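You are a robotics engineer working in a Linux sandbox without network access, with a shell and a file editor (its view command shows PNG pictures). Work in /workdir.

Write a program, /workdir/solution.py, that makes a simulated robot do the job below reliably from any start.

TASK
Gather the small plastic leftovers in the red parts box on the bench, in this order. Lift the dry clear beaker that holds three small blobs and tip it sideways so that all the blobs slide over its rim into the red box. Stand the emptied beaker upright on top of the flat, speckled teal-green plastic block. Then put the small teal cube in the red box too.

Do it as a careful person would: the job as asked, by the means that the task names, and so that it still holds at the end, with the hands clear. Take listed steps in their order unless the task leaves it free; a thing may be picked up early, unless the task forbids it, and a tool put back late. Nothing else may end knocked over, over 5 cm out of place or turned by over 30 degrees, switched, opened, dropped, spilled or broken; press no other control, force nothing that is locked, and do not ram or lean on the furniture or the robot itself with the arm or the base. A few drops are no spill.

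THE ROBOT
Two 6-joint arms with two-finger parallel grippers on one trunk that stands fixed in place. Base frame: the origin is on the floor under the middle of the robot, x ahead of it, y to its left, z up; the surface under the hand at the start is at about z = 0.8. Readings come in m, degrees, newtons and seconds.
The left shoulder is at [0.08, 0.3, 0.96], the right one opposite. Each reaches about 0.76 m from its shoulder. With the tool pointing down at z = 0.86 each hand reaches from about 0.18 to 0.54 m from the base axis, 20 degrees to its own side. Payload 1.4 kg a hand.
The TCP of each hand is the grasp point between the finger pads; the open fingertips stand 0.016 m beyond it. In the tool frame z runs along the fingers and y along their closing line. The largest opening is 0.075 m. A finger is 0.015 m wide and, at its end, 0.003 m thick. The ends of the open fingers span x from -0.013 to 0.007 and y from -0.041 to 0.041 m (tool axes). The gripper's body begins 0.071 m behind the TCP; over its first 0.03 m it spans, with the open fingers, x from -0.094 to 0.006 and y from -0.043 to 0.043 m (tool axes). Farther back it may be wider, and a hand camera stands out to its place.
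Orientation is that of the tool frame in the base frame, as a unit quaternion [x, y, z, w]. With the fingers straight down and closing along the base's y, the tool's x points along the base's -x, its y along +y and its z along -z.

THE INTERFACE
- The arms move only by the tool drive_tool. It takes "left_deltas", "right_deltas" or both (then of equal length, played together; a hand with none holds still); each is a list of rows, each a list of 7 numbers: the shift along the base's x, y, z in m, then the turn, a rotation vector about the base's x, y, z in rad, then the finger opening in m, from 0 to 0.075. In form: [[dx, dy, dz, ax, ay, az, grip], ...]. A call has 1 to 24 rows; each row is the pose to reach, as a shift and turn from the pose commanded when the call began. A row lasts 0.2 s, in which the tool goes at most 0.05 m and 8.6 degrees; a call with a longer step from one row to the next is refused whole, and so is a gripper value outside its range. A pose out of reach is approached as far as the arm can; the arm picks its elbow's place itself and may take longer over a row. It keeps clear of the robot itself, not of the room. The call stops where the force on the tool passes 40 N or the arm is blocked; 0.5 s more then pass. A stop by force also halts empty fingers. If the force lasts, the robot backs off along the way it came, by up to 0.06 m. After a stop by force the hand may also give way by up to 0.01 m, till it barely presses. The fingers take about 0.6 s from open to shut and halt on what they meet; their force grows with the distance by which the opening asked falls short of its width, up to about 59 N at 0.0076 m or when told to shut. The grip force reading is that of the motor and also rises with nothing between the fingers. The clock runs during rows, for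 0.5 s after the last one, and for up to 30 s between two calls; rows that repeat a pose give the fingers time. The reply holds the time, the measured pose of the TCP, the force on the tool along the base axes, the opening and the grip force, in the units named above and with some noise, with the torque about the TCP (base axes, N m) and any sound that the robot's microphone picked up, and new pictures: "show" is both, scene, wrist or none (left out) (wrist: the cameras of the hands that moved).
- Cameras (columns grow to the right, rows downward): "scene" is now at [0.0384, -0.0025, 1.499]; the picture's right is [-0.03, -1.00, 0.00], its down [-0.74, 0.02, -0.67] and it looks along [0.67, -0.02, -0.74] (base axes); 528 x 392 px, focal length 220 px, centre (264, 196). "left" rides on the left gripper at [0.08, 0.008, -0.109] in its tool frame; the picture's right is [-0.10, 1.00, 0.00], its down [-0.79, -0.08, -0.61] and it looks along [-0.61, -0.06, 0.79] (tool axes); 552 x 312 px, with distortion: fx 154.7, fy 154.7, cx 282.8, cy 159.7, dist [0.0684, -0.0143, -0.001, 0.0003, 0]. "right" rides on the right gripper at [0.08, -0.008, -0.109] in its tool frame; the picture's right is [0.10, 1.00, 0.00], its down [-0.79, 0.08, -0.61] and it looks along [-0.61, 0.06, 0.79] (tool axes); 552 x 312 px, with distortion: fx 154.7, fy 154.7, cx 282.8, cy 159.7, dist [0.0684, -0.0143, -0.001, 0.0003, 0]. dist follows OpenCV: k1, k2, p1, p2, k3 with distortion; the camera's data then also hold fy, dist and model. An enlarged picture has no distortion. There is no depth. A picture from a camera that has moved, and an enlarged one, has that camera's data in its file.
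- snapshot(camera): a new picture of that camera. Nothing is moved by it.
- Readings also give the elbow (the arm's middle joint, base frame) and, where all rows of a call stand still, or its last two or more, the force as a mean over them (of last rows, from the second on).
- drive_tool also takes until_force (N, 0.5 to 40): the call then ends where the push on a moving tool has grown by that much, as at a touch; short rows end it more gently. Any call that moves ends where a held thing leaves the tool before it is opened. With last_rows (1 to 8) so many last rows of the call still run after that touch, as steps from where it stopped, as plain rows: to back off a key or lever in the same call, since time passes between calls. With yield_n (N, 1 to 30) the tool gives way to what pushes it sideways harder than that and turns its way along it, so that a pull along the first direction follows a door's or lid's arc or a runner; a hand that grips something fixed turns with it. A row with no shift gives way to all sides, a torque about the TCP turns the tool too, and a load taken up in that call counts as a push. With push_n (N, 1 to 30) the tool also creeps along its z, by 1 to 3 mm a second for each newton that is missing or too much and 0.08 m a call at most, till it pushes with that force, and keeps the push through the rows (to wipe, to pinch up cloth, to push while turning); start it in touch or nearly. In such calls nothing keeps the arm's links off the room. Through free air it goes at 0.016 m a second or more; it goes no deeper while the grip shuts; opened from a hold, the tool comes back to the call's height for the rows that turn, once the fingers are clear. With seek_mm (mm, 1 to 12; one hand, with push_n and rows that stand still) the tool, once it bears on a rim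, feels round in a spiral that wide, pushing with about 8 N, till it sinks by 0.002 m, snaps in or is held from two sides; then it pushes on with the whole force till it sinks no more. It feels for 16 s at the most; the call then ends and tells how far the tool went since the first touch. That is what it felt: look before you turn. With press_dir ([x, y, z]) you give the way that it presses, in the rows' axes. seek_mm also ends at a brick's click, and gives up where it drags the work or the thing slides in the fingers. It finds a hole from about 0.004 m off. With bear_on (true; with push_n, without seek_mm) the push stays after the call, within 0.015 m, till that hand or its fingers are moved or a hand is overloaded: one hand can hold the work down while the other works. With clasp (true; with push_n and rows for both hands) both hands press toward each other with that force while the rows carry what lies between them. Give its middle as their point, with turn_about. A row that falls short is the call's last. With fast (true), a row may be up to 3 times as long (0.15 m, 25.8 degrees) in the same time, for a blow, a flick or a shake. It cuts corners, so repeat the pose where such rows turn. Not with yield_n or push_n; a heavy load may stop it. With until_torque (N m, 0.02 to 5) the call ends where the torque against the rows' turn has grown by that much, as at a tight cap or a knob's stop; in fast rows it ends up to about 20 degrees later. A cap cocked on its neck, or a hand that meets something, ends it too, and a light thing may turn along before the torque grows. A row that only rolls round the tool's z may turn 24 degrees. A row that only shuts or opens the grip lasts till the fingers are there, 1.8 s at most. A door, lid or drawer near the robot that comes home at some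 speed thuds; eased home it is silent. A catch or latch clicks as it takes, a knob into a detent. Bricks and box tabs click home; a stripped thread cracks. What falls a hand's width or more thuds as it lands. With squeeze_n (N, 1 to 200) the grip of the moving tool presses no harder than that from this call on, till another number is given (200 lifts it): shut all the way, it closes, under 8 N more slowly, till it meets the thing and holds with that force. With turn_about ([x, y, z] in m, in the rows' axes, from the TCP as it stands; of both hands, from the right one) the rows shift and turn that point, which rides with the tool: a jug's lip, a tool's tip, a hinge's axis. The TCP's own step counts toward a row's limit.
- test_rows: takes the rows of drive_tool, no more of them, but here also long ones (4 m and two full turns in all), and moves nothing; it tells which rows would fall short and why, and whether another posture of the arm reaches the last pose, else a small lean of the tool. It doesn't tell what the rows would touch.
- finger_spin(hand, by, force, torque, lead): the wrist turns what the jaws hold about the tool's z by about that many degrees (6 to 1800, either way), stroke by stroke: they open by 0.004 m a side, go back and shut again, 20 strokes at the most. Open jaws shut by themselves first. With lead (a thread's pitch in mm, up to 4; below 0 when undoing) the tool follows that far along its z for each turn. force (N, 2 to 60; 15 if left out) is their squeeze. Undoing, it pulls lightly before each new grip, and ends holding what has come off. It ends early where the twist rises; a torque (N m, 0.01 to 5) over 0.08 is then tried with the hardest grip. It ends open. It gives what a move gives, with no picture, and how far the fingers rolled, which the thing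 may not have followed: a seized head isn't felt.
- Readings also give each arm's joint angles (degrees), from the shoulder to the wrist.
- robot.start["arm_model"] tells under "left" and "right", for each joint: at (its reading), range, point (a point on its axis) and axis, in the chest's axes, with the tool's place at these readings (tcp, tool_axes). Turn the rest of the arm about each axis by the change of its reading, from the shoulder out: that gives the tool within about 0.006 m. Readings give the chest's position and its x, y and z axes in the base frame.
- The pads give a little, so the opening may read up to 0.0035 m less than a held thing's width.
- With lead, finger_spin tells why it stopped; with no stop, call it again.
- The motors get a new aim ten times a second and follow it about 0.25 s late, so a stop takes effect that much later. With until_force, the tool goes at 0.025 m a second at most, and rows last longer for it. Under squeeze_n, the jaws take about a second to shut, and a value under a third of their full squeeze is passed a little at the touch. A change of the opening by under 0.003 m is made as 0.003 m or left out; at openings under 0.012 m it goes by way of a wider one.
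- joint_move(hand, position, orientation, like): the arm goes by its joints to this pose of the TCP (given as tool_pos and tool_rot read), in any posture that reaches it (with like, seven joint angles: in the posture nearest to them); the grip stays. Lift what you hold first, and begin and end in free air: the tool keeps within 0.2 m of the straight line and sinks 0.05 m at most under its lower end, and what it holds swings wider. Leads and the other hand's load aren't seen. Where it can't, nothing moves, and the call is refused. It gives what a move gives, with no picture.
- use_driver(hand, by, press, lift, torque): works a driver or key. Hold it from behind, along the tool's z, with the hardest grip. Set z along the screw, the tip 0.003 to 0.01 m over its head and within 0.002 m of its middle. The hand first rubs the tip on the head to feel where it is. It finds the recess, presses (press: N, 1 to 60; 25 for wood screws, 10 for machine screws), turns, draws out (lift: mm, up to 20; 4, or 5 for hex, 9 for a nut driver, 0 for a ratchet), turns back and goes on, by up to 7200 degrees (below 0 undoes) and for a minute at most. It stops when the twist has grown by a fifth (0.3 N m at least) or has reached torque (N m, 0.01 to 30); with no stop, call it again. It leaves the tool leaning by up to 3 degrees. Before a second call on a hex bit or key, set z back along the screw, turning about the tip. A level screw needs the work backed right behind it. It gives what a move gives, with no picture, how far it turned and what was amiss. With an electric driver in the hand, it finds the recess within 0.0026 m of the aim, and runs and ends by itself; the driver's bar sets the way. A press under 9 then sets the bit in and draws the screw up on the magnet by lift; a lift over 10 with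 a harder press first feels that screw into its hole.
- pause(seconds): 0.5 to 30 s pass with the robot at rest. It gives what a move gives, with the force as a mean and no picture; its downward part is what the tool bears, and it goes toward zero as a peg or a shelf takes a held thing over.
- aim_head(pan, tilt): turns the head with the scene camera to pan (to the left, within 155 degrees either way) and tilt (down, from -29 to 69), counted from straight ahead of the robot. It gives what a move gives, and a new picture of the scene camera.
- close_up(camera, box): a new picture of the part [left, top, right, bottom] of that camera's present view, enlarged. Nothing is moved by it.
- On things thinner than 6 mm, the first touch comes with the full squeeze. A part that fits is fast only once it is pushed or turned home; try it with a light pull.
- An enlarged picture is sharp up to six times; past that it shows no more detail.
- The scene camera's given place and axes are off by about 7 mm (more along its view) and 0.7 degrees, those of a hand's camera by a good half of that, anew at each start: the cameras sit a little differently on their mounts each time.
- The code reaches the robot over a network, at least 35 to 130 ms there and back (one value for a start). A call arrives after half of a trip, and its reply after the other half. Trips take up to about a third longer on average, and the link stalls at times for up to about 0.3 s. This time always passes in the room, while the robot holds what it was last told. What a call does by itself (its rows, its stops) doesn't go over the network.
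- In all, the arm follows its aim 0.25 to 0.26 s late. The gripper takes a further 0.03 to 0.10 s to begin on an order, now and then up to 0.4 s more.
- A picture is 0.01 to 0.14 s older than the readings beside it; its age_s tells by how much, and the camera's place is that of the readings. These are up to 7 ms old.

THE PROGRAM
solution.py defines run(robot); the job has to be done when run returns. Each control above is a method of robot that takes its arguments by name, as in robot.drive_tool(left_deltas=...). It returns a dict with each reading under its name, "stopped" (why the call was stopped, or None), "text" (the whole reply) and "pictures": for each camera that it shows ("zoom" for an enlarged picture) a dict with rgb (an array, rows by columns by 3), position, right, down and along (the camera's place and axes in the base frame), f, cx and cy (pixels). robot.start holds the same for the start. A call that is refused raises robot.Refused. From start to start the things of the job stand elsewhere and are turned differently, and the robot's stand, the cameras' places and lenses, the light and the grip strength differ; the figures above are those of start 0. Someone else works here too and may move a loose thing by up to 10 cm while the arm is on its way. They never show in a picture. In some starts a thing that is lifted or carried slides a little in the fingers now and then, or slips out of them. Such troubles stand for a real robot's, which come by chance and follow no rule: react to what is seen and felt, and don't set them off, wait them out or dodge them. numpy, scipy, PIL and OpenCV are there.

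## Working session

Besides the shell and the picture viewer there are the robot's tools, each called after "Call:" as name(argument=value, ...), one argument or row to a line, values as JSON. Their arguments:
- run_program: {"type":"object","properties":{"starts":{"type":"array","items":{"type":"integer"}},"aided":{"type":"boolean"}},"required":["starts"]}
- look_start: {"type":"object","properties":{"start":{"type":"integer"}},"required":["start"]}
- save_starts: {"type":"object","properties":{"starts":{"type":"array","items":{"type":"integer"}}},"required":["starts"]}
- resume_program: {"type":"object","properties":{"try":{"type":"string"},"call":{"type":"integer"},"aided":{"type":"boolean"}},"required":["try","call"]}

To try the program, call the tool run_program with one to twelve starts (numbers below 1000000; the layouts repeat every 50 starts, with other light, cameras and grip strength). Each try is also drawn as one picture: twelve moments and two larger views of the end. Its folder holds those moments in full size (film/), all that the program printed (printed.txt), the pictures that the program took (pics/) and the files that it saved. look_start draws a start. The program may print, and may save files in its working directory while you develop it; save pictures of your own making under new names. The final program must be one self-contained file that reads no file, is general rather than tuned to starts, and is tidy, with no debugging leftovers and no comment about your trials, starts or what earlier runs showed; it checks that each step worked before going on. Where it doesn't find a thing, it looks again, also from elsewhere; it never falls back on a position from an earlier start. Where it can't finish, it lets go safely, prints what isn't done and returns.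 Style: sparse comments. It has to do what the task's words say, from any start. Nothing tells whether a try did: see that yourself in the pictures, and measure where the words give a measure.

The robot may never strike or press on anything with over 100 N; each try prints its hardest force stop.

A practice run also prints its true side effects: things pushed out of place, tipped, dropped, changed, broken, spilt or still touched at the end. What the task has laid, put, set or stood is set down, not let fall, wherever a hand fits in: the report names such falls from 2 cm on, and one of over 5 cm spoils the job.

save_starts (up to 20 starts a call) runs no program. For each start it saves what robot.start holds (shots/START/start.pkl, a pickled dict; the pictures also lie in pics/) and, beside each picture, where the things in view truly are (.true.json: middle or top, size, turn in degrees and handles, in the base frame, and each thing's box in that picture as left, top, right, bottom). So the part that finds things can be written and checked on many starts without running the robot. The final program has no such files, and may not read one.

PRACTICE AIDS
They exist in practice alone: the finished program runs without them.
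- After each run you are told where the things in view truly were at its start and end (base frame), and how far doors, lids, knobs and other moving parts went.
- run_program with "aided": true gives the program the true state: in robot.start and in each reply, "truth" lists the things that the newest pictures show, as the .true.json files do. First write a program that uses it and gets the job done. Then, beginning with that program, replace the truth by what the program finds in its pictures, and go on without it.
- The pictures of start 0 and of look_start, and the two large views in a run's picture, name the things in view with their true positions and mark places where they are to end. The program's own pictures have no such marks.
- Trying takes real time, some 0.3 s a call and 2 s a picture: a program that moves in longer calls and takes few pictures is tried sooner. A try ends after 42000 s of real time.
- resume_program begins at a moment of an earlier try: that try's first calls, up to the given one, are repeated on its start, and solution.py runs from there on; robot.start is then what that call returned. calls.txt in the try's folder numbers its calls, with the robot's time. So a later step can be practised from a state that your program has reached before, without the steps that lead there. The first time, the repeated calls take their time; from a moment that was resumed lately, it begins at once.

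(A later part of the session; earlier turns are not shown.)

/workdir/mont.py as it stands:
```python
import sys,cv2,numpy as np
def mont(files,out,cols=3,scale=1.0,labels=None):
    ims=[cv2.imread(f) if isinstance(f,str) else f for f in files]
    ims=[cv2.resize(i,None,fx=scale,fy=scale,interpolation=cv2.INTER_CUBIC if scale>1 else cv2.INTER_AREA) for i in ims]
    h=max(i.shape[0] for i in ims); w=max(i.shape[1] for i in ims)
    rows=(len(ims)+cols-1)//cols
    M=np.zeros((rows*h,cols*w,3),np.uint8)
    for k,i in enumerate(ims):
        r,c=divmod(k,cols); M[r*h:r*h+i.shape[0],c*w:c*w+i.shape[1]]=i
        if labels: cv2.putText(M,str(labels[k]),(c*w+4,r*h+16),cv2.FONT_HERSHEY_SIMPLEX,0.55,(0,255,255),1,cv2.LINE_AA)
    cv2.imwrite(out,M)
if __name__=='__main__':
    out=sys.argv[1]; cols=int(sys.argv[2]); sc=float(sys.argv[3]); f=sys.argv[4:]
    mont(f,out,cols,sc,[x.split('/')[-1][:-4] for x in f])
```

```bash
cd /workdir && cat src/f_job.py
```

```text
# ---------------------------------------------------------------- the job

BOX_MAP = grid(np.zeros(3), 0.1, CELL)
PITCHES = (20.0, 26.0, 32.0, 38.0, 46.0)
HELD_GAP = {"beaker": (0.06, 0.0735), "cube": (0.018, 0.037)}
ROUNDS = 12


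class Job:
    def __init__(self, robot):
        self.robot, self.readings = robot, dict(robot.start)
        self.belief = Belief()
        self.arms = {hand: Arm(self, hand) for hand in SIDE}
        self.gains = {camera: white_balance(picture) for camera, picture in robot.start["pictures"].items()}
        self.wide = {camera: self.as_view(picture, camera) for camera, picture in robot.start["pictures"].items()}
        self.standing = []
        self.clutter = np.zeros(MAP.shape[:2])
        self.contents = np.full(BOX_MAP.shape[:2], 0.036)
        self.arm = self.held = self.taken_at = self.pitch = self.cube = None
        self.pours = 0
        self.poured = self.stood = self.stowed = False

    # Looking

    def as_view(self, picture, camera):
        return View(picture, camera, self.arms[camera].read_pose() if camera in SIDE else None, self.gains[camera])

    def snapshot(self, camera):
        view = self.wide[camera] = self.as_view(self.robot.snapshot(camera=camera)["pictures"][camera], camera)
        self.belief.aim(view)
        return view

    def close_up(self, camera, point, spread):
        """An enlarged view round the point; spread is the tangent of half its width."""
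        wide = self.wide[camera]
        if camera in SIDE:
            p, R = self.arms[camera].pose()
            p0, R0 = self.belief.aim(wide)
            point = p0 + R0 @ R.T @ (point - p)
        else:
            self.belief.aim(wide)
        rows, columns = wide.grey.shape
        half = np.clip(spread * wide.f, columns / 12, columns / 2) * np.array([1, rows / columns])
        uv = np.clip(wide.project(point), half, [columns, rows] - half)
        reply = self.robot.close_up(camera=camera, box=np.r_[uv - half, uv + half].tolist())
        view = self.as_view(reply["pictures"]["zoom"], camera)
        self.belief.aim(view)
        return view

    def overviews(self):
        """Views of the whole bench: the head as it stands, the head turned, and then each free hand."""
        middle = np.array([0.52, 0.0, BENCH + 0.03])
        yield self.close_up("scene", middle, 0.45)
        for pan, spread in ((20, 0.45), (-20, 0.45), (0, 0.6)):
            reply = self.robot.aim_head(pan=pan, tilt=55)
            self.wide["scene"] = self.as_view(reply["pictures"]["scene"], "scene")
            self.belief.fade("scene", 0.7)
            yield self.close_up("scene", middle + [0, pan / 150, 0], spread)
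        for hand, arm in self.arms.items():
            if self.held is None or arm is not self.arm:
                spheres = gripper_spheres(OPEN)
                pose = plan_look(self.belief, self.room(), hand, middle, -35 * SIDE[hand], 75, 0.4, spheres)
                arm.travel(*pose, self.room(), spheres, rest=4)
                view = self.snapshot(hand)
                self.belief.absorb(view, self.standing)
                arm.swing(PARKED, self.room(), spheres)
                yield view

    def find_beaker(self, view):
        """The beaker is known by its blobs, or once emptied by where it left the hand."""
        if self.poured:
            rims = find_rims(view, self.belief["block"], 0.1, BENCH + BLOCK_TOP + RIM)
            rims = [p for _, p in rims if over(p, "block", self.belief["block"]) and "block" in self.standing]
            self.belief.beaker_base = BLOCK_TOP if rims else 0.0
            rims = rims or [p for strength, p in find_rims(view, self.belief["beaker"], 0.18, BENCH + RIM)
                            if strength > 0.1]
        else:
            rims = [p for _, p in find_rims(view, [0.52, 0.0], 0.42, BENCH + RIM)
                    if within_reach(p) and blob_area(view, p - RIM * UP) > 15]
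        return [p * [1, 1, 0] for p in rims]

    def find(self, view, name):
        if name == "beaker":
            return self.find_beaker(view)
        poses = find_solids(view, name)
        if name == "cube":
            for other in ("box", "block"):
                poses = [p for p in poses if other in self.standing and not over(p, other, self.belief[other], 0.005)]
        return poses

    def survey(self):
        """Finds anew every thing that stands on the bench."""
        wanted = [name for name in THINGS if name != self.held and not (name == "cube" and self.stowed)]
        self.standing = []
        for view in self.overviews():
            for name in wanted:
                if name not in self.standing and (poses := self.find(view, name)):
                    self.belief.restart(name, poses[0])
                    self.standing.append(name)
            self.belief.absorb(view, self.standing)
            if view.camera == "scene":
                self.map_clutter(view)
            if len(self.standing) == len(wanted):
                break
        else:
            raise Setback("cannot find the " + " and the ".join(n for n in wanted if n not in self.standing))
        self.contents[:] = 0.036
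        view = self.close_up("scene", self.belief.foot("box") + 0.03 * UP, 0.2)
        self.belief.absorb(view, self.standing)
        self.map_contents(view)
        self.stood = False
        if "beaker" in wanted:
            view = self.close_up("scene", self.belief.foot("beaker") + 0.05 * UP, 0.0)
            self.belief.absorb(view, self.standing)
            foot = self.belief.foot("beaker")
            self.belief.x[self.belief.index["beaker"][2]] = find_spout(view, foot + RIM * UP)
            self.stood = self.belief.beaker_base > 0 and over(foot, "block", self.belief["block"], -0.018)

    def map_clutter(self, view):
        known = np.maximum(view.wood, np.maximum(view.score["box"], view.score["block"]))
        low, high = [view.at(known, MAP + z * UP) > 0.4 for z in (0.0, 0.025)]
        on_bench = np.maximum.accumulate(cv2.blur(low.astype(np.float32), (9, 9)) > 0.9, 0)
        other = cv2.morphologyEx((~low & ~high & on_bench).astype(np.uint8), cv2.MORPH_OPEN, np.ones((7, 7), np.uint8))
        back = max([self.belief[name][0] for name in self.standing], default=0.6) + 0.1
        self.clutter = cv2.dilate(other, np.ones((3, 3), np.uint8)) * np.where(MAP[..., 0] > back, 0.12, 0.036)

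    def map_contents(self, view):
        """Carves the space in the box down wherever the view shows red behind it."""
        r, g, b = cv2.split(view.chroma)
        red = ((r - g > 0.25) & (g - b < 0.075)).astype(np.float32)
        eye = unplaced(view.position, self.belief["box"])
        for z, height in ((0.03, 0.025), (0.018, 0.012), (0.008, 0.0)):
            points = BOX_MAP + z * UP
            at_lip = points + (eye - points) * (SIZE["box"][2] - z) / (eye[2] - z)
            free = np.all(np.abs(at_lip[..., :2]) < INNER + 0.006, -1)
            free &= view.at(red, placed(points, self.belief["box"])) > 0.5
            self.contents[free] = np.minimum(self.contents[free], height)

    def room(self, *without):
        heights = self.clutter.copy()
        for name in self.standing:
            if name in SIZE and name not in without:
                heights[footprint(self.belief[name], SIZE[name])] = SIZE[name][2]
        if "box" in self.standing:
            inside = footprint(self.belief["box"], 2 * INNER + 0.006)
            cell = np.rint((unplaced(MAP[inside], self.belief["box"]) - BOX_MAP[0, 0]) / CELL).astype(int)
            heights[inside] = cv2.medianBlur(self.contents.astype(np.float32), 3)[cell[:, 0], cell[:, 1]]
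        if "beaker" in self.standing and "beaker" not in without:
            heights[length((MAP - self.belief.foot("beaker"))[..., :2]) < 0.039] = self.belief.beaker_base + RIM
        return Room(heights)

    def beaker_in_hand(self, radius, heights):
        p, R = self.arm.pose()
        return p + in_hand(cylinder(radius, heights), self.pitch) @ R.T

    def look(self, target, must_show=True):
        """Refines the estimate with the working hand's camera and makes sure that nothing has been moved."""
        self.check_hold()
        for name in self.standing:
            self.belief.loosen(name, 0.001 if name == target else 0.0003)
        view = self.snapshot(self.arm.hand)
        glass = (self.beaker_in_hand(0.04, (-0.005, 0.1)) if self.held == "beaker"
                 else self.belief.foot("beaker") + cylinder(0.04, (0.0, 0.1)))
        view.veil(view.dark_parts() | view.cover(glass))
        self.belief.absorb(view, self.standing + ["fingers"] * (self.arm.grip == OPEN))
        shares = self.belief.agreement(view, self.standing)
        for name, (confirmed, bare, count) in shares.items():
            if bare > confirmed / 2 and bare * count > 5 or name == target and count > 12 and confirmed < 0.35:
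                raise Setback(f"the {name} is not where it was")
        if must_show and target not in shares:
            raise Setback(f"the {target} does not show")
        return view

    def look_at(self, target, point, yaw, pitch, distance):
        room = self.room()
        pose = plan_look(self.belief, room, self.arm.hand, point, yaw, pitch, distance, self.load(),
                         aside=38 * (self.held == "beaker"))
        self.arm.travel(*pose, room, self.load(), rest=4)
        return self.look(target)

    def take_bearings(self):
        """A first look from high up, which tells how far this hand is from its readings."""
        point = self.belief.foot("box") + 0.03 * UP
        point[:2] = (point[:2] + np.mean([self.belief[name][:2] for name in self.standing], 0)) / 2
        return self.look_at("box", point, azimuth(point - shoulder(self.arm.hand)), 72, 0.34)

    # Handling

    def load(self):
        """Spheres round the working hand and what it holds."""
        if self.held == "beaker":
            return np.r_[gripper_spheres(OPEN), beaker_spheres(self.pitch)]
        if self.held == "cube":
            return np.r_[gripper_spheres(SIZE["cube"][0]), [[0, 0, CUBE_AT, 0.018]]]
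        return gripper_spheres(self.arm.grip)

    def holds(self, name):
        return HELD_GAP[name][0] < self.arm.reading("finger_gap") < HELD_GAP[name][1]

    def check_hold(self):
        if self.held and not self.holds(self.held):
            raise Setback(f"the {self.held} has slipped out")

    def grasp(self, name, force):
        opening = self.arm.grip
        self.arm.set_grip(0.0, squeeze_n=force)
        if not self.holds(name):
            self.arm.set_grip(opening)
            return False
        self.held, self.taken_at = name, self.arm.pose()
        self.standing.remove(name)
        return True

    def set_down(self, p, R):
        """From close above, stands what is held where the hand's pose is about p, lets go and draws away."""
        arm, name = self.arm, self.held
        arm.line(p + 0.016 * UP, R, pace=0.2, rest=2)
        arm.settle(p + 0.016 * UP, R, (0.003, 0.003, 0.006))
        arm.lower(p, R)
        self.check_hold()
        self.held = None
        arm.set_grip(OPEN if name == "beaker" else RELEASE_OPENING)
        p = arm.pose()[0]
        if name == "beaker":
            self.belief.restart(name, p * [1, 1, 0])
            self.back_off(p, azimuth(R[:, 2]))
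        else:
            arm.line(p + 0.08 * UP, R, pace=0.3)

    def back_off(self, p, yaw):
        self.arm.line(p - 0.03 * heading(yaw) + 0.006 * UP, pace=0.2)
        self.arm.line(stand_off(p, yaw) - 0.012 * heading(yaw), pace=0.4)

    def stand_aside(self):
        for arm in self.arms.values():
            goal = PARKED.copy()
            if arm is self.arm and self.held == "beaker":
                goal[1:4] = [-20, 115, self.pitch - 5]
            if np.abs(arm.posture() - goal).max() > 8:
                arm.rise(BENCH + 0.18)
                arm.swing(goal, self.room(), self.load() if arm is self.arm else gripper_spheres(OPEN))
            if arm.grip != OPEN and not (arm is self.arm and self.held):
                arm.set_grip(OPEN)

    # The beaker

    def plan_beaker(self, hands):
        room, top = self.room("beaker"), self.belief.foot("block") + BLOCK_TOP * UP
        plans = []
        for hand in hands:
            for pitch in PITCHES:
                cost, yaw = plan_grasp(self.belief, room, hand, pitch, self.belief.foot("beaker"),
                                       self.belief["beaker"][2])
                cost = 2 * cost + plan_grasp(self.belief, room, hand, pitch, top)[0]
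                if not self.poured:
                    cost += plan_pour(self.belief, room, hand, pitch, TIP_ANGLES[0])[0] if cost < UNFIT else UNFIT
                plans.append((cost, hand, pitch, yaw))
        if min(plans)[0] >= UNFIT:
            raise Setback("there is no safe way to handle the beaker")
        return min(plans)[1:]

    def take_beaker(self):
        self.arm = arm = self.arms[self.plan_beaker(SIDE)[0]]
        self.take_bearings()
        _, self.pitch, yaw = self.plan_beaker([arm.hand])
        R = tool_frame(yaw, self.pitch)

        def goal():
            return self.belief.foot("beaker") + turn(yaw * UP) @ GRIP_AT

        self.look_at("beaker", self.belief.foot("beaker") + RIM * UP, yaw, 58, 0.17)
        arm.travel(stand_off(goal(), yaw) + 0.04 * UP, R, self.room(), self.load())
        arm.line(stand_off(goal(), yaw), R, pace=0.4, rest=3)
        arm.settle(stand_off(goal(), yaw), R, (0.004, 0.002, 0.004))
        self.look("beaker", must_show=False)
        self.close_up(arm.hand, goal() - 0.02 * UP, 0.65)
        halfway = goal() + 0.57 * (stand_off(goal(), yaw) - goal())
        arm.line(halfway, R, pace=0.25, rest=2)
        arm.settle(halfway, R, (0.004, 0.0008, 0.003))
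        arm.line(goal(), R, pace=0.2, rest=2)
        arm.settle(goal(), R, (0.002, 0.001, 0.003))
        if not self.grasp("beaker", 30):
            self.back_off(goal(), yaw)
            raise Setback("the fingers missed the beaker")
        arm.rise(goal()[2] + 0.09)
        self.check_hold()

    def bottom_spots(self):
        bottom = self.beaker_in_hand(0.034, (-0.002, 0.022))
        view = self.close_up(self.arm.hand, bottom.mean(0), 0.65)
        return spots(view) * view.cover(bottom)[..., None], view.f

    def pour(self):
        arm, room = self.arm, self.room()
        for steepest in TIP_ANGLES[self.pours::-1]:
            cost, lip, yaw, way = plan_pour(self.belief, room, arm.hand, self.pitch, steepest)
            if cost < UNFIT:
                break
        else:
            raise Setback("there is no safe way to pour")

        def tip(first, last, **options):
            arm.follow(*tipped(lip, yaw, way, self.pitch, np.linspace(first, last, 40)[1:]), **options)

        arm.travel(*tipped(lip, yaw, way, self.pitch, 35), room, self.load())
        self.bottom_spots()
        tip(35, 58, pace=0.6, rest=3)
        self.bottom_spots()
        lip = unplaced(lip, self.belief["box"])
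        self.look("box", must_show=False)
        lip = placed(lip, self.belief["box"])
        tip(58, 92, pace=0.5)
        arm.settle(*tipped(lip, yaw, way, self.pitch, 92), (0.005, 0.005, 0.005))
        self.pours += 1
        tip(92, steepest, pace=0.25, rest=6)
        tip(steepest, 55, pace=0.7, rest=2)
        first, f = self.bottom_spots()
        tip(55, 35, pace=0.7, rest=2)
        self.check_hold()
        staying = (np.minimum(first, self.bottom_spots()[0]).max(-1) > 0.4).astype(np.uint8)
        if cv2.erode(staying, np.ones((int(0.018 * f),) * 2, np.uint8)).any() and self.pours < len(TIP_ANGLES):
            raise Setback("a blob is still in the beaker")
        self.poured = True

    def stand_beaker(self):
        arm = self.arm

        def plan():
            top = self.belief.foot("block") + BLOCK_TOP * UP
            cost, yaw = plan_grasp(self.belief, self.room(), arm.hand, self.pitch, top)
            if cost >= UNFIT:
                raise Setback("there is no safe way to the block")
            return top, yaw

        top, yaw = plan()
        self.look_at("block", top, yaw, 50, 0.22)
        top, yaw = plan()
        R, offset = tool_frame(yaw, self.pitch), BLOCK_TOP * UP + turn(yaw * UP) @ GRIP_AT
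        arm.travel(self.belief.foot("block") + offset + 0.075 * UP, R, self.room(), self.load())
        arm.line(self.belief.foot("block") + offset + 0.03 * UP, R, pace=0.3, rest=3)
        self.look("block", must_show=False)
        self.close_up(arm.hand, arm.pose()[0] - 0.03 * UP, 0.8)
        self.set_down(self.belief.foot("block") + offset, R)

    # The cube

    def plan_cube(self):
        cost, p, R = plan_pick(self.belief, self.room("cube"), self.arm.hand)
        if cost >= UNFIT:
            raise Setback("there is no safe way to the cube")
        return p - self.belief.foot("cube"), R

    def take_cube(self):
        room = self.room("cube")
        upright = SHAPE["cube"] + (CUBE_AT - 0.0125) * UP
        costs = {hand: plan_pick(self.belief, room, hand)[0] + plan_stow(self.belief, room, hand, upright)[0]
                 for hand in SIDE}
        self.arm = arm = self.arms[min(costs, key=costs.get)]
        self.map_contents(self.take_bearings())
        offset, R = self.plan_cube()
        self.look_at("cube", self.belief.foot("cube") + offset, azimuth(np.cross(R[:, 1], UP)), 75, 0.22)
        offset, R = self.plan_cube()
        arm.grip = CUBE_OPENING
        arm.travel(self.belief.foot("cube") + offset + 0.075 * UP, R, self.room(), self.load())
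        arm.line(self.belief.foot("cube") + offset + 0.035 * UP, R, pace=0.3, rest=3)
        self.look("cube")
        p = self.belief.foot("cube") + offset
        arm.settle(p + 0.03 * UP, R, (0.003, 0.003, 0.01))
        arm.line(p + 0.001 * UP, R, pace=0.2, rest=2)
        arm.settle(p, R, (0.003, 0.004, 0.0025))
        p, R = arm.pose()
        corners = (placed(SHAPE["cube"], self.belief["cube"]) - p) @ R
        self.cube = corners - [0, corners[:, 1].mean(), 0]
        if not self.grasp("cube", 25):
            raise Setback("the fingers missed the cube")
        arm.rise(BENCH + 0.12)
        self.check_hold()

    def look_into_box(self, point):
        return self.look_at("box", point, azimuth(point - shoulder(self.arm.hand)), 84, 0.24)

    def stow_cube(self):
        arm = self.arm
        self.map_contents(self.look_into_box(self.belief.foot("box") + 0.01 * UP))
        cost, p, R = plan_stow(self.belief, self.room(), arm.hand, self.cube)
        if cost >= UNFIT:
            raise Setback("there is no safe way into the box")
        arm.travel(p + 0.085 * UP, R, self.room(), self.load(), rest=3)
        p = unplaced(p, self.belief["box"])
        self.look("box")
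        p = placed(p, self.belief["box"])
        arm.line(p + 0.05 * UP, R, pace=0.3, rest=2)
        arm.settle(p + 0.05 * UP, R, (0.002, 0.002, 0.01))
        self.set_down(p, R)
        self.confirm_cube(p + R @ self.cube.mean(0), 0.016)

    def confirm_cube(self, point, half):
        point = np.append(point[:2], BENCH + 0.022)
        for look in (lambda: self.snapshot(self.arm.hand), lambda: self.look_into_box(point)):
            view = look()
            if np.sum(view.at(view.score["cube"], grid(point, half, 0.001)) > 0.5) > 200:
                self.stowed = True
                return
        raise Setback("the cube does not show in the box")

    # The whole

    def notice_loss(self):
        self.readings.update(self.robot.pause(seconds=1.0))
        if not self.holds(self.held):
            name, self.held = self.held, None
            p = self.arm.pose()[0]
            self.belief.restart(name, p * [1, 1, 0])
            if name == "cube" and over(p, "box", self.belief["box"], -0.01):
                self.arm.rise(BENCH + 0.13)
                self.confirm_cube(p, 0.04)

    def advance(self):
        """Does the next open step; tells whether the job was found complete."""
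        if self.held:
            self.notice_loss()
        self.stand_aside()
        self.survey()
        if self.held == "cube" or self.stood and not self.stowed:
            if not self.held:
                self.take_cube()
            self.stow_cube()
        elif not self.stood:
            if not self.held:
                self.take_beaker()
            if not self.poured:
                self.pour()
            self.stand_beaker()
        else:
            return True
        return False

    def put_back(self):
        if self.held and self.holds(self.held):
            p, R = self.taken_at
            self.arm.rise(BENCH + 0.18)
            self.arm.travel(p + 0.08 * UP, R, self.room(), self.load())
            self.set_down(p, R)

    def attempt(self, step):
        try:
            return step()
        except (Setback, self.robot.Refused) as trouble:
            print(f"Setback: {trouble}")
            return False

    def work(self):
        if any(self.attempt(self.advance) for _ in range(ROUNDS)):
            return
        self.attempt(self.put_back)
        self.attempt(self.stand_aside)
        steps = {"pouring the blobs into the box": self.poured, "standing the beaker on the block": self.stood,
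                 "putting the cube in the box": self.stowed}
        print("Not done:", ", ".join(step for step, done in steps.items() if not done) or "the last check")


def run(robot):
    Job(robot).work()
```

```bash
cd /workdir && cat dbg.py && cat lib.py && cat t13.py && cat t14.py
```

```text
import pickle as _pickle, functools as _ft, traceback as _tb
_real_print = print
_logf = open("log.txt", "w", buffering=1)
print = _ft.partial(print, file=_logf)
np.set_printoptions(precision=4, suppress=True, linewidth=200)


class _Proxy:
    def __init__(s, robot):
        s._r = robot; s.start = robot.start; s.Refused = robot.Refused; s.log = [("start", {}, robot.start)]
    def __getattr__(s, name):
        def call(**kw):
            try:
                r = getattr(s._r, name)(**kw)
            except s._r.Refused as e:
                print("REFUSED", name, e); s.log.append((name, kw, str(e))); raise
            s.log.append((name, kw, r))
            if name == "drive_tool":
                h = "left" if "left_deltas" in kw else "right"; rows = kw[h + "_deltas"]
                print(f"#{len(s.log)-1} t{r['time_s']} {h[0]} n{len(rows)} d{np.round(np.array(rows[-1][:3])*1000,1)} p{r[h+'_tool_pos']} q{np.round(np.delete(r[h+'_joint angles'],2)).astype(int)} F{r[h+'_wrist_force']} gap {r[h+'_finger_gap']} {r[h+'_grasp_force']}", r["stopped"] or "")
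            else:
                print(f"#{len(s.log)-1} {name}")
            return r
        return call


def _wrap(cls, name, after):
    f = getattr(cls, name) if cls else globals()[name]
    def g(*a, **k):
        r = f(*a, **k); after(r, *a, **k); return r
    setattr(cls, name, g) if cls else globals().__setitem__(name, g)


_wrap(Belief, "agreement", lambda r, b, v, n: print("  agree", {k: np.round(x, 2).tolist() for k, x in r.items()}, "J", np.round(b[v.camera + " joints"], 1) if v.camera in SIDE else "", "L", np.round(b[v.camera + " local"] * [1, 1, 1, 1e3, 1e3, 1e3], 1) if v.camera in SIDE else ""))
_wrap(Job, "survey", lambda r, j: print("  survey", {n: np.round(j.belief[n], 3).tolist() for n in j.standing}, j.belief.beaker_base, j.stood))
_wrap(Job, "plan_beaker", lambda r, j, h: print("  plan_beaker", r))
_wrap(Arm, "settle", lambda r, a, p, R, *x, **k: print("  settled", np.round((a.pose()[0] - p) * 1000, 1), "side", round((a.pose()[0] - p) @ R[:, 1] * 1000, 1), np.round(turn_between(R, a.pose()[1]), 1)))
_wrap(None, "plan_stow", lambda r, b, *a: print("  stow", round(r[0], 1), np.round(unplaced(r[1], b["box"]), 3), np.round(r[2][:, 2], 2)))
_pp = plan_pour
def plan_pour(b, *a):
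    r = _pp(b, *a)
    if _tb.extract_stack()[-2].name == "pour": print("  pour", round(r[0], 1), np.round(unplaced(r[1], b["box"]), 3), r[2:])
    return r
for _n in ("take_beaker", "pour", "stand_beaker", "take_cube", "stow_cube"):
    def _mk(n):
        f = getattr(Job, n)
        def g(*a, **k):
            print("==", n); return f(*a, **k)
        setattr(Job, n, g)
    _mk(_n)
_run = run


def run(robot):
    p = _Proxy(robot)
    try:
        _run(p)
        _real_print(" | ".join(l.strip() for l in open("log.txt") if l.startswith(("Setback", "Not done")))[:400])
    except Exception:
        _tb.print_exc(file=_logf); _real_print(_tb.format_exc()[-600:])
    finally:
        if type(robot).__name__ != "Replay":
            _pickle.dump(p.log, open("log.pkl", "wb"))
import glob,pickle,json,sys,os,time
for f in sorted(glob.glob('/workdir/src/[a-y]_*.py')): exec(compile(open(f).read(),f,'exec'))
from mont import mont
np.set_printoptions(precision=4,suppress=True,linewidth=200)
TN={'box':'red parts box','block':'printed block','cube':'test cube','beaker':'lab beaker'}
def truth(T):
    D={t['name']:t for t in T}
    return {k:np.array([*D[v]['centre'][:2],D[v]['yaw']+(180 if k=='beaker' else 0)]) for k,v in TN.items() if v in D}
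def shot_truth(s): return truth(json.load(open(f'/workdir/shots/{s%50}/pics/000_scene.true.json'))['things'])
def bgr(v,S=1): return cv2.resize(np.nan_to_num(v.rgb[:,:,::-1]).astype(np.uint8),None,fx=S,fy=S,interpolation=cv2.INTER_CUBIC)
def dots(im,uv,S,col=(0,255,0),r=1):
    for u in uv*S:
        if np.isfinite(u).all() and np.abs(u).max()<5000: cv2.circle(im,(int(u[0]),int(u[1])),r,col,-1)
def show(b,v,names,S=1):
    im=bgr(v,S)
    for m in b.marks(v,names):
        uv=b.pixels(v,[m]); o=b.offsets(v,m,3); ok=np.abs(o)<1+0.0008*m[3]
        dots(im,uv[ok],S); dots(im,uv[~ok],S,(255,0,255))
    return im
def tool(r,h): return np.array(r[h+'_tool_pos']),Rotation.from_quat(r[h+'_tool_rot']).as_matrix()
def perr(e,t,n):
    m={'box':180,'block':180,'cube':90,'beaker':360}[n]
    return np.round([*((e[:2]-t[:2])*1000),(e[2]-t[2]+m/2)%m-m/2],1)
from lib import *
import re
def contours():
    ring=heading(np.arange(0,360,10.)); near=heading(np.arange(120,241,6.)); far=heading(np.arange(-60,61,10.))
    z=np.linspace(0.008,0.088,20)
    pts=[RIM_RADIUS*ring+RIM*UP, 0.034*near+0.0005*UP, 0.033*far+0.003*UP]+[RADIUS*heading(a)+z[:,None]*UP for a in (105,255)]
    tan=[np.cross(UP,ring),np.cross(UP,near),np.cross(UP,far)]+[np.tile(UP,(len(z),1))]*2
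    kind=np.concatenate([np.full(len(p),k) for k,p in zip((0,1,2,3,3),pts)])
    return np.concatenate(pts),np.concatenate(tan),kind
PT,TG,KIND=contours()
def line_ways(view,blur,eps):
    g=np.log(np.nan_to_num(view.rgb)+20); g=cv2.GaussianBlur(g,(0,0),0.7)
    gx,gy=cv2.Sobel(g,-1,1,0)/8,cv2.Sobel(g,-1,0,1)/8
    J=np.dstack([(gx*gx-gy*gy).sum(-1),(2*gx*gy).sum(-1),(gx*gx+gy*gy).sum(-1)])
    J=cv2.GaussianBlur(J,(0,0),0.8)
    return cv2.GaussianBlur(J[...,:2]/(J[...,2:]+eps*np.median(J[...,2])),(0,0),blur)
def world(h,p,R,pts):
    F=tool_frame(0*h[:,3],h[:,3])
    return p+((pts-h[:,None,:3])@F)@R.T
def find_hold(view,p,R,h0,eps=3):
    sd=np.array([.008,.0015,.008,10.]); rng=np.random.default_rng(0); mean,spread=np.zeros(4),1.5*np.eye(4)
    dark=np.minimum(cv2.morphologyEx(np.nan_to_num(view.grey),cv2.MORPH_BLACKHAT,np.ones((9,9),np.uint8)),0.5)*2
    for blur,n in ((3,4000),(2,1500),(1.3,1000),(0.8,1000)):
        ways=line_ways(view,blur,eps); z=rng.multivariate_normal(mean,spread,n); h=h0+z*sd
        uv=view.project(world(h,p,R,PT)); t=view.project(world(h,p,R,PT+1e-4*TG))-uv; t/=length(t)[...,None]
        w=np.nan_to_num(sample(ways,uv))
        s=-(w[...,0]*(t[...,0]**2-t[...,1]**2)+w[...,1]*2*t[...,0]*t[...,1])
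        s+=(KIND==1)*np.nan_to_num(sample(cv2.GaussianBlur(dark,(0,0),blur),uv))
        gain=s.sum(1)-0.5*(z**2).sum(1)
        o=np.argsort(-gain); best=z[o[:30]]; mean,spread=best.mean(0),1.5*np.cov(best.T)
    return h[o[0]],[s[o[0]][KIND==k].mean() for k in range(4)]
if __name__=='__main__':
  ims=[];lab=[]
  for run in sys.argv[1].split(','):
    log=pickle.load(open(f'runs/{run}/log.pkl','rb')); txt=open(f'runs/{run}/log.txt').read()
    hand,pitch=re.findall(r"plan_beaker \('(\w+)', ([\d.]+)",txt)[1]; pitch=float(pitch)
    last=None;ref=None
    for i,(n,k,r) in enumerate(log[:100]):
        if n=='drive_tool': last=r
        if n=='close_up' and k['camera']==hand and 0.06<last[hand+'_finger_gap']<0.072:
            p,R=tool(last,hand); v=View(r['pictures']['zoom'],hand,(p,R)); t0=time.time()
            h,s=find_hold(v,p,R,np.r_[GRIP_AT,pitch])
            T=[t for t in r['truth'] if t['name']=='lab beaker'][0]
            c=(np.array(T['centre'])-p)@R; e=(np.array([0,0,.0475])-h[:3])@tool_frame(0.,h[3]); ax=R@(UP@tool_frame(0.,h[3]))
            print(run[4:],i,np.round(h*[1e3,1e3,1e3,1]-[0,0,0,pitch],1),np.round(s,2),'centre est',np.round(e[::2]*1e3),'true',np.round(c[::2]*1e3),'tilt',round(np.degrees(np.arccos(ax[2]))),T['tilt'])
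            im=bgr(v); dots(im,v.project(world(h[None],p,R,PT))[0],1); ims.append(np.ascontiguousarray(im[::-1,::-1][:,140:412])); lab.append(f'{run[9:]} {i}')
  mont(ims,'v/a.png',7,0.8,lab)
from t13 import *
def spots(view):
    tone=(46*np.log(np.clip(np.nan_to_num(view.rgb),1,255))).astype(np.uint8)
    return (cv2.medianBlur(tone,int(0.02*view.f)|1).astype(np.float32)-cv2.medianBlur(tone,int(0.16*view.f)|1))/46
ims=[];lab=[]
for run in sys.argv[1].split(','):
    log=pickle.load(open(f'runs/{run}/log.pkl','rb')); txt=open(f'runs/{run}/log.txt').read()
    hand,pitch=re.findall(r"plan_beaker \('(\w+)', ([\d.]+)",txt)[1]; pitch=float(pitch)
    V=[]
    for i,(n,k,r) in enumerate(log[:68]):
        if n=='drive_tool': last=r
        if n=='close_up' and k['camera']==hand and 0.06<last[hand+'_finger_gap']<0.072:
            p,R=tool(last,hand); v=View(r['pictures']['zoom'],hand,(p,R),white_balance(log[0][2]['pictures'][hand]))
            h,s=find_hold(v,p,R,np.r_[GRIP_AT,pitch])
            m=v.cover(world(h[None],p,R,cylinder(0.032,(0.004,0.012)))[0]); V.append((v,spots(v)*m[...,None],m))
    out=[]
    for a in range(0,len(V)-1,2):
        b=a+1; A,B=V[a][1],V[b][1]
        S=np.minimum(length(A),length(B))*((A*B).sum(-1)>0); ys,xs=np.where(V[a][2]); c=lambda im:np.ascontiguousarray(im[ys.min():ys.max(),xs.min():xs.max()][::-1,::-1])
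        k=cv2.getStructuringElement(cv2.MORPH_ELLIPSE,(int(0.022*V[a][0].f)|1,)*2)
        E=cv2.erode(S,k); n,l,st,_=cv2.connectedComponentsWithStats((E>0.2).astype(np.uint8))
        out.append([round(float(E[l==j].max()),2) for j in range(1,n)] or round(float(E.max()),2))
        if a<4: ims.append(np.concatenate([c(bgr(V[a][0])),cv2.cvtColor(c(np.clip(S*255,0,255).astype(np.uint8)),cv2.COLOR_GRAY2BGR)],1)); lab.append(run[9:])
    print(run,out)
mont(ims,'v/a.png',2,1.2,lab)
```

```bash
cd /workdir && cat pv.py tt.py tb.sh t7.py t12.py; ls runs; ls runs/011_start10 | head
```

```text
import pickle,sys,cv2,numpy as np
from mont import mont
# pv.py run cols scale calls...
L=pickle.load(open(f'runs/{sys.argv[1]}/log.pkl','rb')); cols=int(sys.argv[2]); sc=float(sys.argv[3])
sel=[int(a) for a in sys.argv[4:] if '-' not in a]+[i for a in sys.argv[4:] if '-' in a for i in range(int(a.split('-')[0]),int(a.split('-')[1])+1)]
ims=[];lab=[]
for i,(n,k,r) in enumerate(L):
    if i and isinstance(r,dict) and (not sel or i in sel):
        for c,p in (r.get('pictures') or {}).items():
            im=np.ascontiguousarray(p['rgb'][:,:,::-1])
            if k.get('camera') in('left','right'): im=np.ascontiguousarray(im[::-1,::-1])
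            ims.append(im); lab.append(f"{i} {k.get('camera',c)}")
mont(ims,'v/a.png',cols,sc,lab)
from lib import *
log=pickle.load(open(f'runs/{sys.argv[1]}/log.pkl','rb')); h=sys.argv[2]; name=TN.get(sys.argv[3],sys.argv[3])
a,b=map(int,sys.argv[4].split('-'))
for i in range(a,b+1):
    n,kw,r=log[i]
    if not isinstance(r,dict): continue
    for t in r.get('truth') or []:
        if t['name']==name:
            s=''
            if h+'_tool_pos' in r:
                p,R=tool(r,h); s=f"tool {p} in tool {np.round((np.array(t['centre'])-p)@R*1000,1)}"
            print(i,n,{k:v for k,v in t.items() if k not in('name','box','size')},s)
python tt.py $1 $2 ${4:-beaker} $3 | grep drive | sed 's/drive_tool//;s/centre//;s/foot_top_z//' | tr -d "{}':" | cut -c1-150
from lib import *
def heights(T,th,without=()):
    H=np.zeros(MAP.shape[:2],np.float32)
    for t in th:
        if t['name']=='sponge': H[footprint([*t['centre'][:2],0],(0.1,0.07))]=0.035
        if t['name']=='laptop': H[footprint([*t['centre'][:2],0],(0.22,0.31))]=0.035
    for n in SHAPE:
        if n not in without: H[footprint(T[n],SIZE[n])]=SIZE[n][2]
    H[footprint(T['box'],2*INNER)]=0.038
    return H
ang=float(sys.argv[1])
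for s in range(40):
    th=json.load(open(f'shots/{s}/pics/000_scene.true.json'))['things']; T=truth(th); b=Belief()
    for n in THINGS: b.restart(n,T[n])
    room=Room(heights(T,th)); t0=time.time(); out=[]
    for h in SIDE:
        best=None
        for pitch in PITCHES:
            g=plan_grasp(b,room,h,pitch,np.r_[T['beaker'][:2],BENCH],T['beaker'][2]); pl=plan_grasp(b,room,h,pitch,np.r_[T['block'][:2],BENCH+.022])
            if g[0]+pl[0]>=1000: continue
            po=plan_pour(b,room,h,pitch,ang); c=g[0]+pl[0]+po[0]
            if best is None or c<best[0]: best=(c,pitch,g,pl,po)
        if best is None: out.append(h[0]+' none'); continue
        c,pitch,g,pl,po=best; q=joints(h,*tipped(*po[1:],pitch,ang))
        out.append(f"{h[0]} {c:.0f} p{pitch:.0f} g{g[0]:.0f} pl{pl[0]:.0f} po{po[0]:.0f} z{po[1][2]-.8:.3f} w{po[3]:.0f}")
    print(s,' | '.join(out),round(time.time()-t0,1))
from lib import *
ims=[];lab=[]
for run in ['011_start11','011_start3','011_start5','011_start10','010_start0','010_start18']:
    log=pickle.load(open(f'runs/{run}/log.pkl','rb'))
    for i,(n,k,r) in enumerate(log):
        if n=='close_up' and k['camera']=='scene':
            T={t['name']:t for t in r['truth']}
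            if 'lab beaker' in T and abs(T['lab beaker']['centre'][2]-0.869)<0.002:
                v=View(r['pictures']['zoom'],'scene',None,white_balance(log[0][2]['pictures']['scene']))
                u=v.project(np.array(T['lab beaker']['centre'])).astype(int)
                x0,y0=np.clip(u-[60,70],0,[528-120,392-140]); c=lambda a:a[y0:y0+140,x0:x0+120]
                ims.append(np.concatenate([c(bgr(v)),cv2.cvtColor((c(v.score['block'])*255).astype(np.uint8),cv2.COLOR_GRAY2BGR)],1)); lab.append(f'{run[9:]} {i}'); break
mont(ims,'v/a.png',3,2,lab)
003_start0
004_start2
005_start2
005_start21
005_start8
006_start2
007_start2
008_start2
009_start2
009_start8
010_start0
010_start10
010_start18
011_start1
011_start10
011_start11
011_start28
011_start3
011_start5
calls.txt
film
film.png
log.pkl
log.txt
pics
printed.txt
solution.py
```

```bash
cd /workdir && export OMP_NUM_THREADS=1 OPENBLAS_NUM_THREADS=1 && python t13.py 011_start1,011_start3,011_start10 | cut -c1-150
```

```text
start1 24 [-8.7 -1.  64.6 -0.2] [0.   1.85 0.52 0.58] centre est [10. 16.] true [16. 12.] tilt 35 34
start1 26 [-9.  -1.1 64.4 -0.5] [0.   1.86 0.29 0.6 ] centre est [10. 17.] true [15. 11.] tilt 58 56
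start1 32 [-10.9  -1.1  65.    2.8] [0.   1.86 0.49 0.58] centre est [ 8. 19.] true [12. 13.] tilt 54 52
start1 34 [-11.   -1.2  65.    2.4] [0.   1.82 0.61 0.56] centre est [ 8. 19.] true [12. 14.] tilt 33 32
start1 41 [-11.1  -1.1  75.1  11.9] [0.   1.69 0.43 0.64] centre est [12. 27.] true [17. 23.] tilt 27 25
start1 43 [-11.2  -1.1  76.1  15.6] [0.   1.76 0.29 0.7 ] centre est [11. 29.] true [16. 24.] tilt 46 45
start1 49 [-11.6  -0.9  76.   17.9] [0.   1.77 0.5  0.68] centre est [ 9. 29.] true [13. 26.] tilt 43 42
start1 51 [-12.7  -0.8  75.7  16.5] [0.   1.64 0.61 0.65] centre est [ 9. 30.] true [14. 27.] tilt 24 24
start1 57 [-13.   -1.1  76.9  17. ] [0.   1.68 0.64 0.62] centre est [ 9. 31.] true [15. 25.] tilt 24 24
start1 59 [-12.   -1.1  76.6  18.3] [0.   1.76 0.42 0.64] centre est [ 9. 30.] true [15. 25.] tilt 44 44
start1 65 [-12.   -1.2  75.8  17.7] [0.   1.77 0.38 0.66] centre est [ 9. 29.] true [13. 25.] tilt 44 43
start1 67 [-13.2  -1.3  77.5  17.5] [0.   1.68 0.64 0.63] centre est [ 9. 31.] true [15. 26.] tilt 24 24
start1 73 [-8.2 -0.6 82.8 19.7] [0.75 0.88 0.52 0.68] centre est [16. 33.] true [23. 32.] tilt 19 20
start3 23 [-10.    3.2  64.4  -2.1] [0.   1.73 0.49 0.61] centre est [10. 17.] true [19. 14.] tilt 37 35
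start3 25 [-9.8  3.3 64.9 -2.2] [0.   1.81 0.3  0.58] centre est [10. 17.] true [19. 14.] tilt 60 57
start3 31 [-9.4  3.1 65.2 -2.3] [0.   1.83 0.55 0.58] centre est [11. 17.] true [18. 14.] tilt 59 56
start3 33 [-9.8  2.9 65.1 -2.8] [0.   1.8  0.61 0.6 ] centre est [11. 17.] true [20. 14.] tilt 39 35
start3 39 [-8.4  3.4 65.5 -2.4] [0.   1.83 0.57 0.49] centre est [11. 16.] true [19. 12.] tilt 35 36
start3 41 [-9.8  3.4 66.6 -3.2] [0.   1.84 0.38 0.52] centre est [12. 18.] true [18. 11.] tilt 58 58
start3 47 [-9.7  3.6 66.6 -3.2] [0.   1.88 0.35 0.54] centre est [12. 18.] true [16. 11.] tilt 57 57
start3 49 [-7.9  3.2 65.4 -2.7] [0.   1.81 0.57 0.5 ] centre est [12. 16.] true [18. 12.] tilt 36 36
start3 55 [-10.4   3.   65.7  -2. ] [0.   1.72 0.77 0.58] centre est [10. 18.] true [20. 13.] tilt 38 35
start3 57 [-10.2   3.1  65.   -2.3] [0.   1.79 0.63 0.63] centre est [10. 18.] true [19. 14.] tilt 60 57
start3 63 [-10.    3.   65.   -2.3] [0.   1.77 0.63 0.59] centre est [10. 17.] true [17. 14.] tilt 59 56
start3 65 [-10.5   3.3  65.6  -2.1] [0.   1.69 0.72 0.58] centre est [10. 18.] true [19. 14.] tilt 38 35
start3 71 [-4.2  3.  62.7 -0.4] [0.32 1.84 0.28 0.73] centre est [11. 12.] true [20. 10.] tilt 1 1
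start10 25 [-10.4   2.7  74.4   2.4] [0.   1.64 0.67 0.34] centre est [16. 24.] true [23. 22.] tilt 32 34
start10 27 [-8.8  3.1 73.2  1.1] [0.   1.89 0.69 0.36] centre est [17. 21.] true [22. 24.] tilt 55 58
start10 32 [-10.1   3.   67.4   2.5] [0.   1.89 0.7  0.34] centre est [11. 20.] true [14. 19.] tilt 53 56
start10 34 [-9.7  2.6 66.8  2.8] [0.   1.86 0.49 0.36] centre est [10. 19.] true [15. 19.] tilt 34 36
start10 40 [-6.3  2.7 67.5  1.1] [0.   1.83 0.32 0.4 ] centre est [13. 16.] true [21. 19.] tilt 33 36
start10 42 [-8.7  2.5 70.1  2.6] [0.   1.78 0.27 0.32] centre est [14. 20.] true [20. 20.] tilt 56 59
start10 48 [-8.2  2.8 61.8 -1.3] [0.   1.85 0.52 0.27] centre est [ 8. 14.] true [13. 14.] tilt 53 56
start10 50 [-3.2  2.8 59.2 -2. ] [0.   1.84 0.37 0.35] centre est [8. 9.] true [15. 13.] tilt 33 36
start10 56 [-5.6  2.8 74.8  0.7] [0.   1.86 0.49 0.42] centre est [20. 19.] true [28. 21.] tilt 32 35
start10 58 [-6.   2.9 76.   2. ] [0.   1.86 0.27 0.32] centre est [20. 21.] true [27. 23.] tilt 56 58
start10 65 [-5.   2.8 74.5  1. ] [0.   1.86 0.29 0.34] centre est [20. 19.] true [24. 22.] tilt 53 56
start10 67 [-6.5  3.  74.7  1. ] [0.   1.86 0.43 0.43] centre est [19. 20.] true [26. 21.] tilt 34 36
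start10 73 [-3.2  1.7 75.7  4.9] [0.22 0.43 0.44 0.69] centre est [21. 20.] true [25. 24.] tilt 8 8
```

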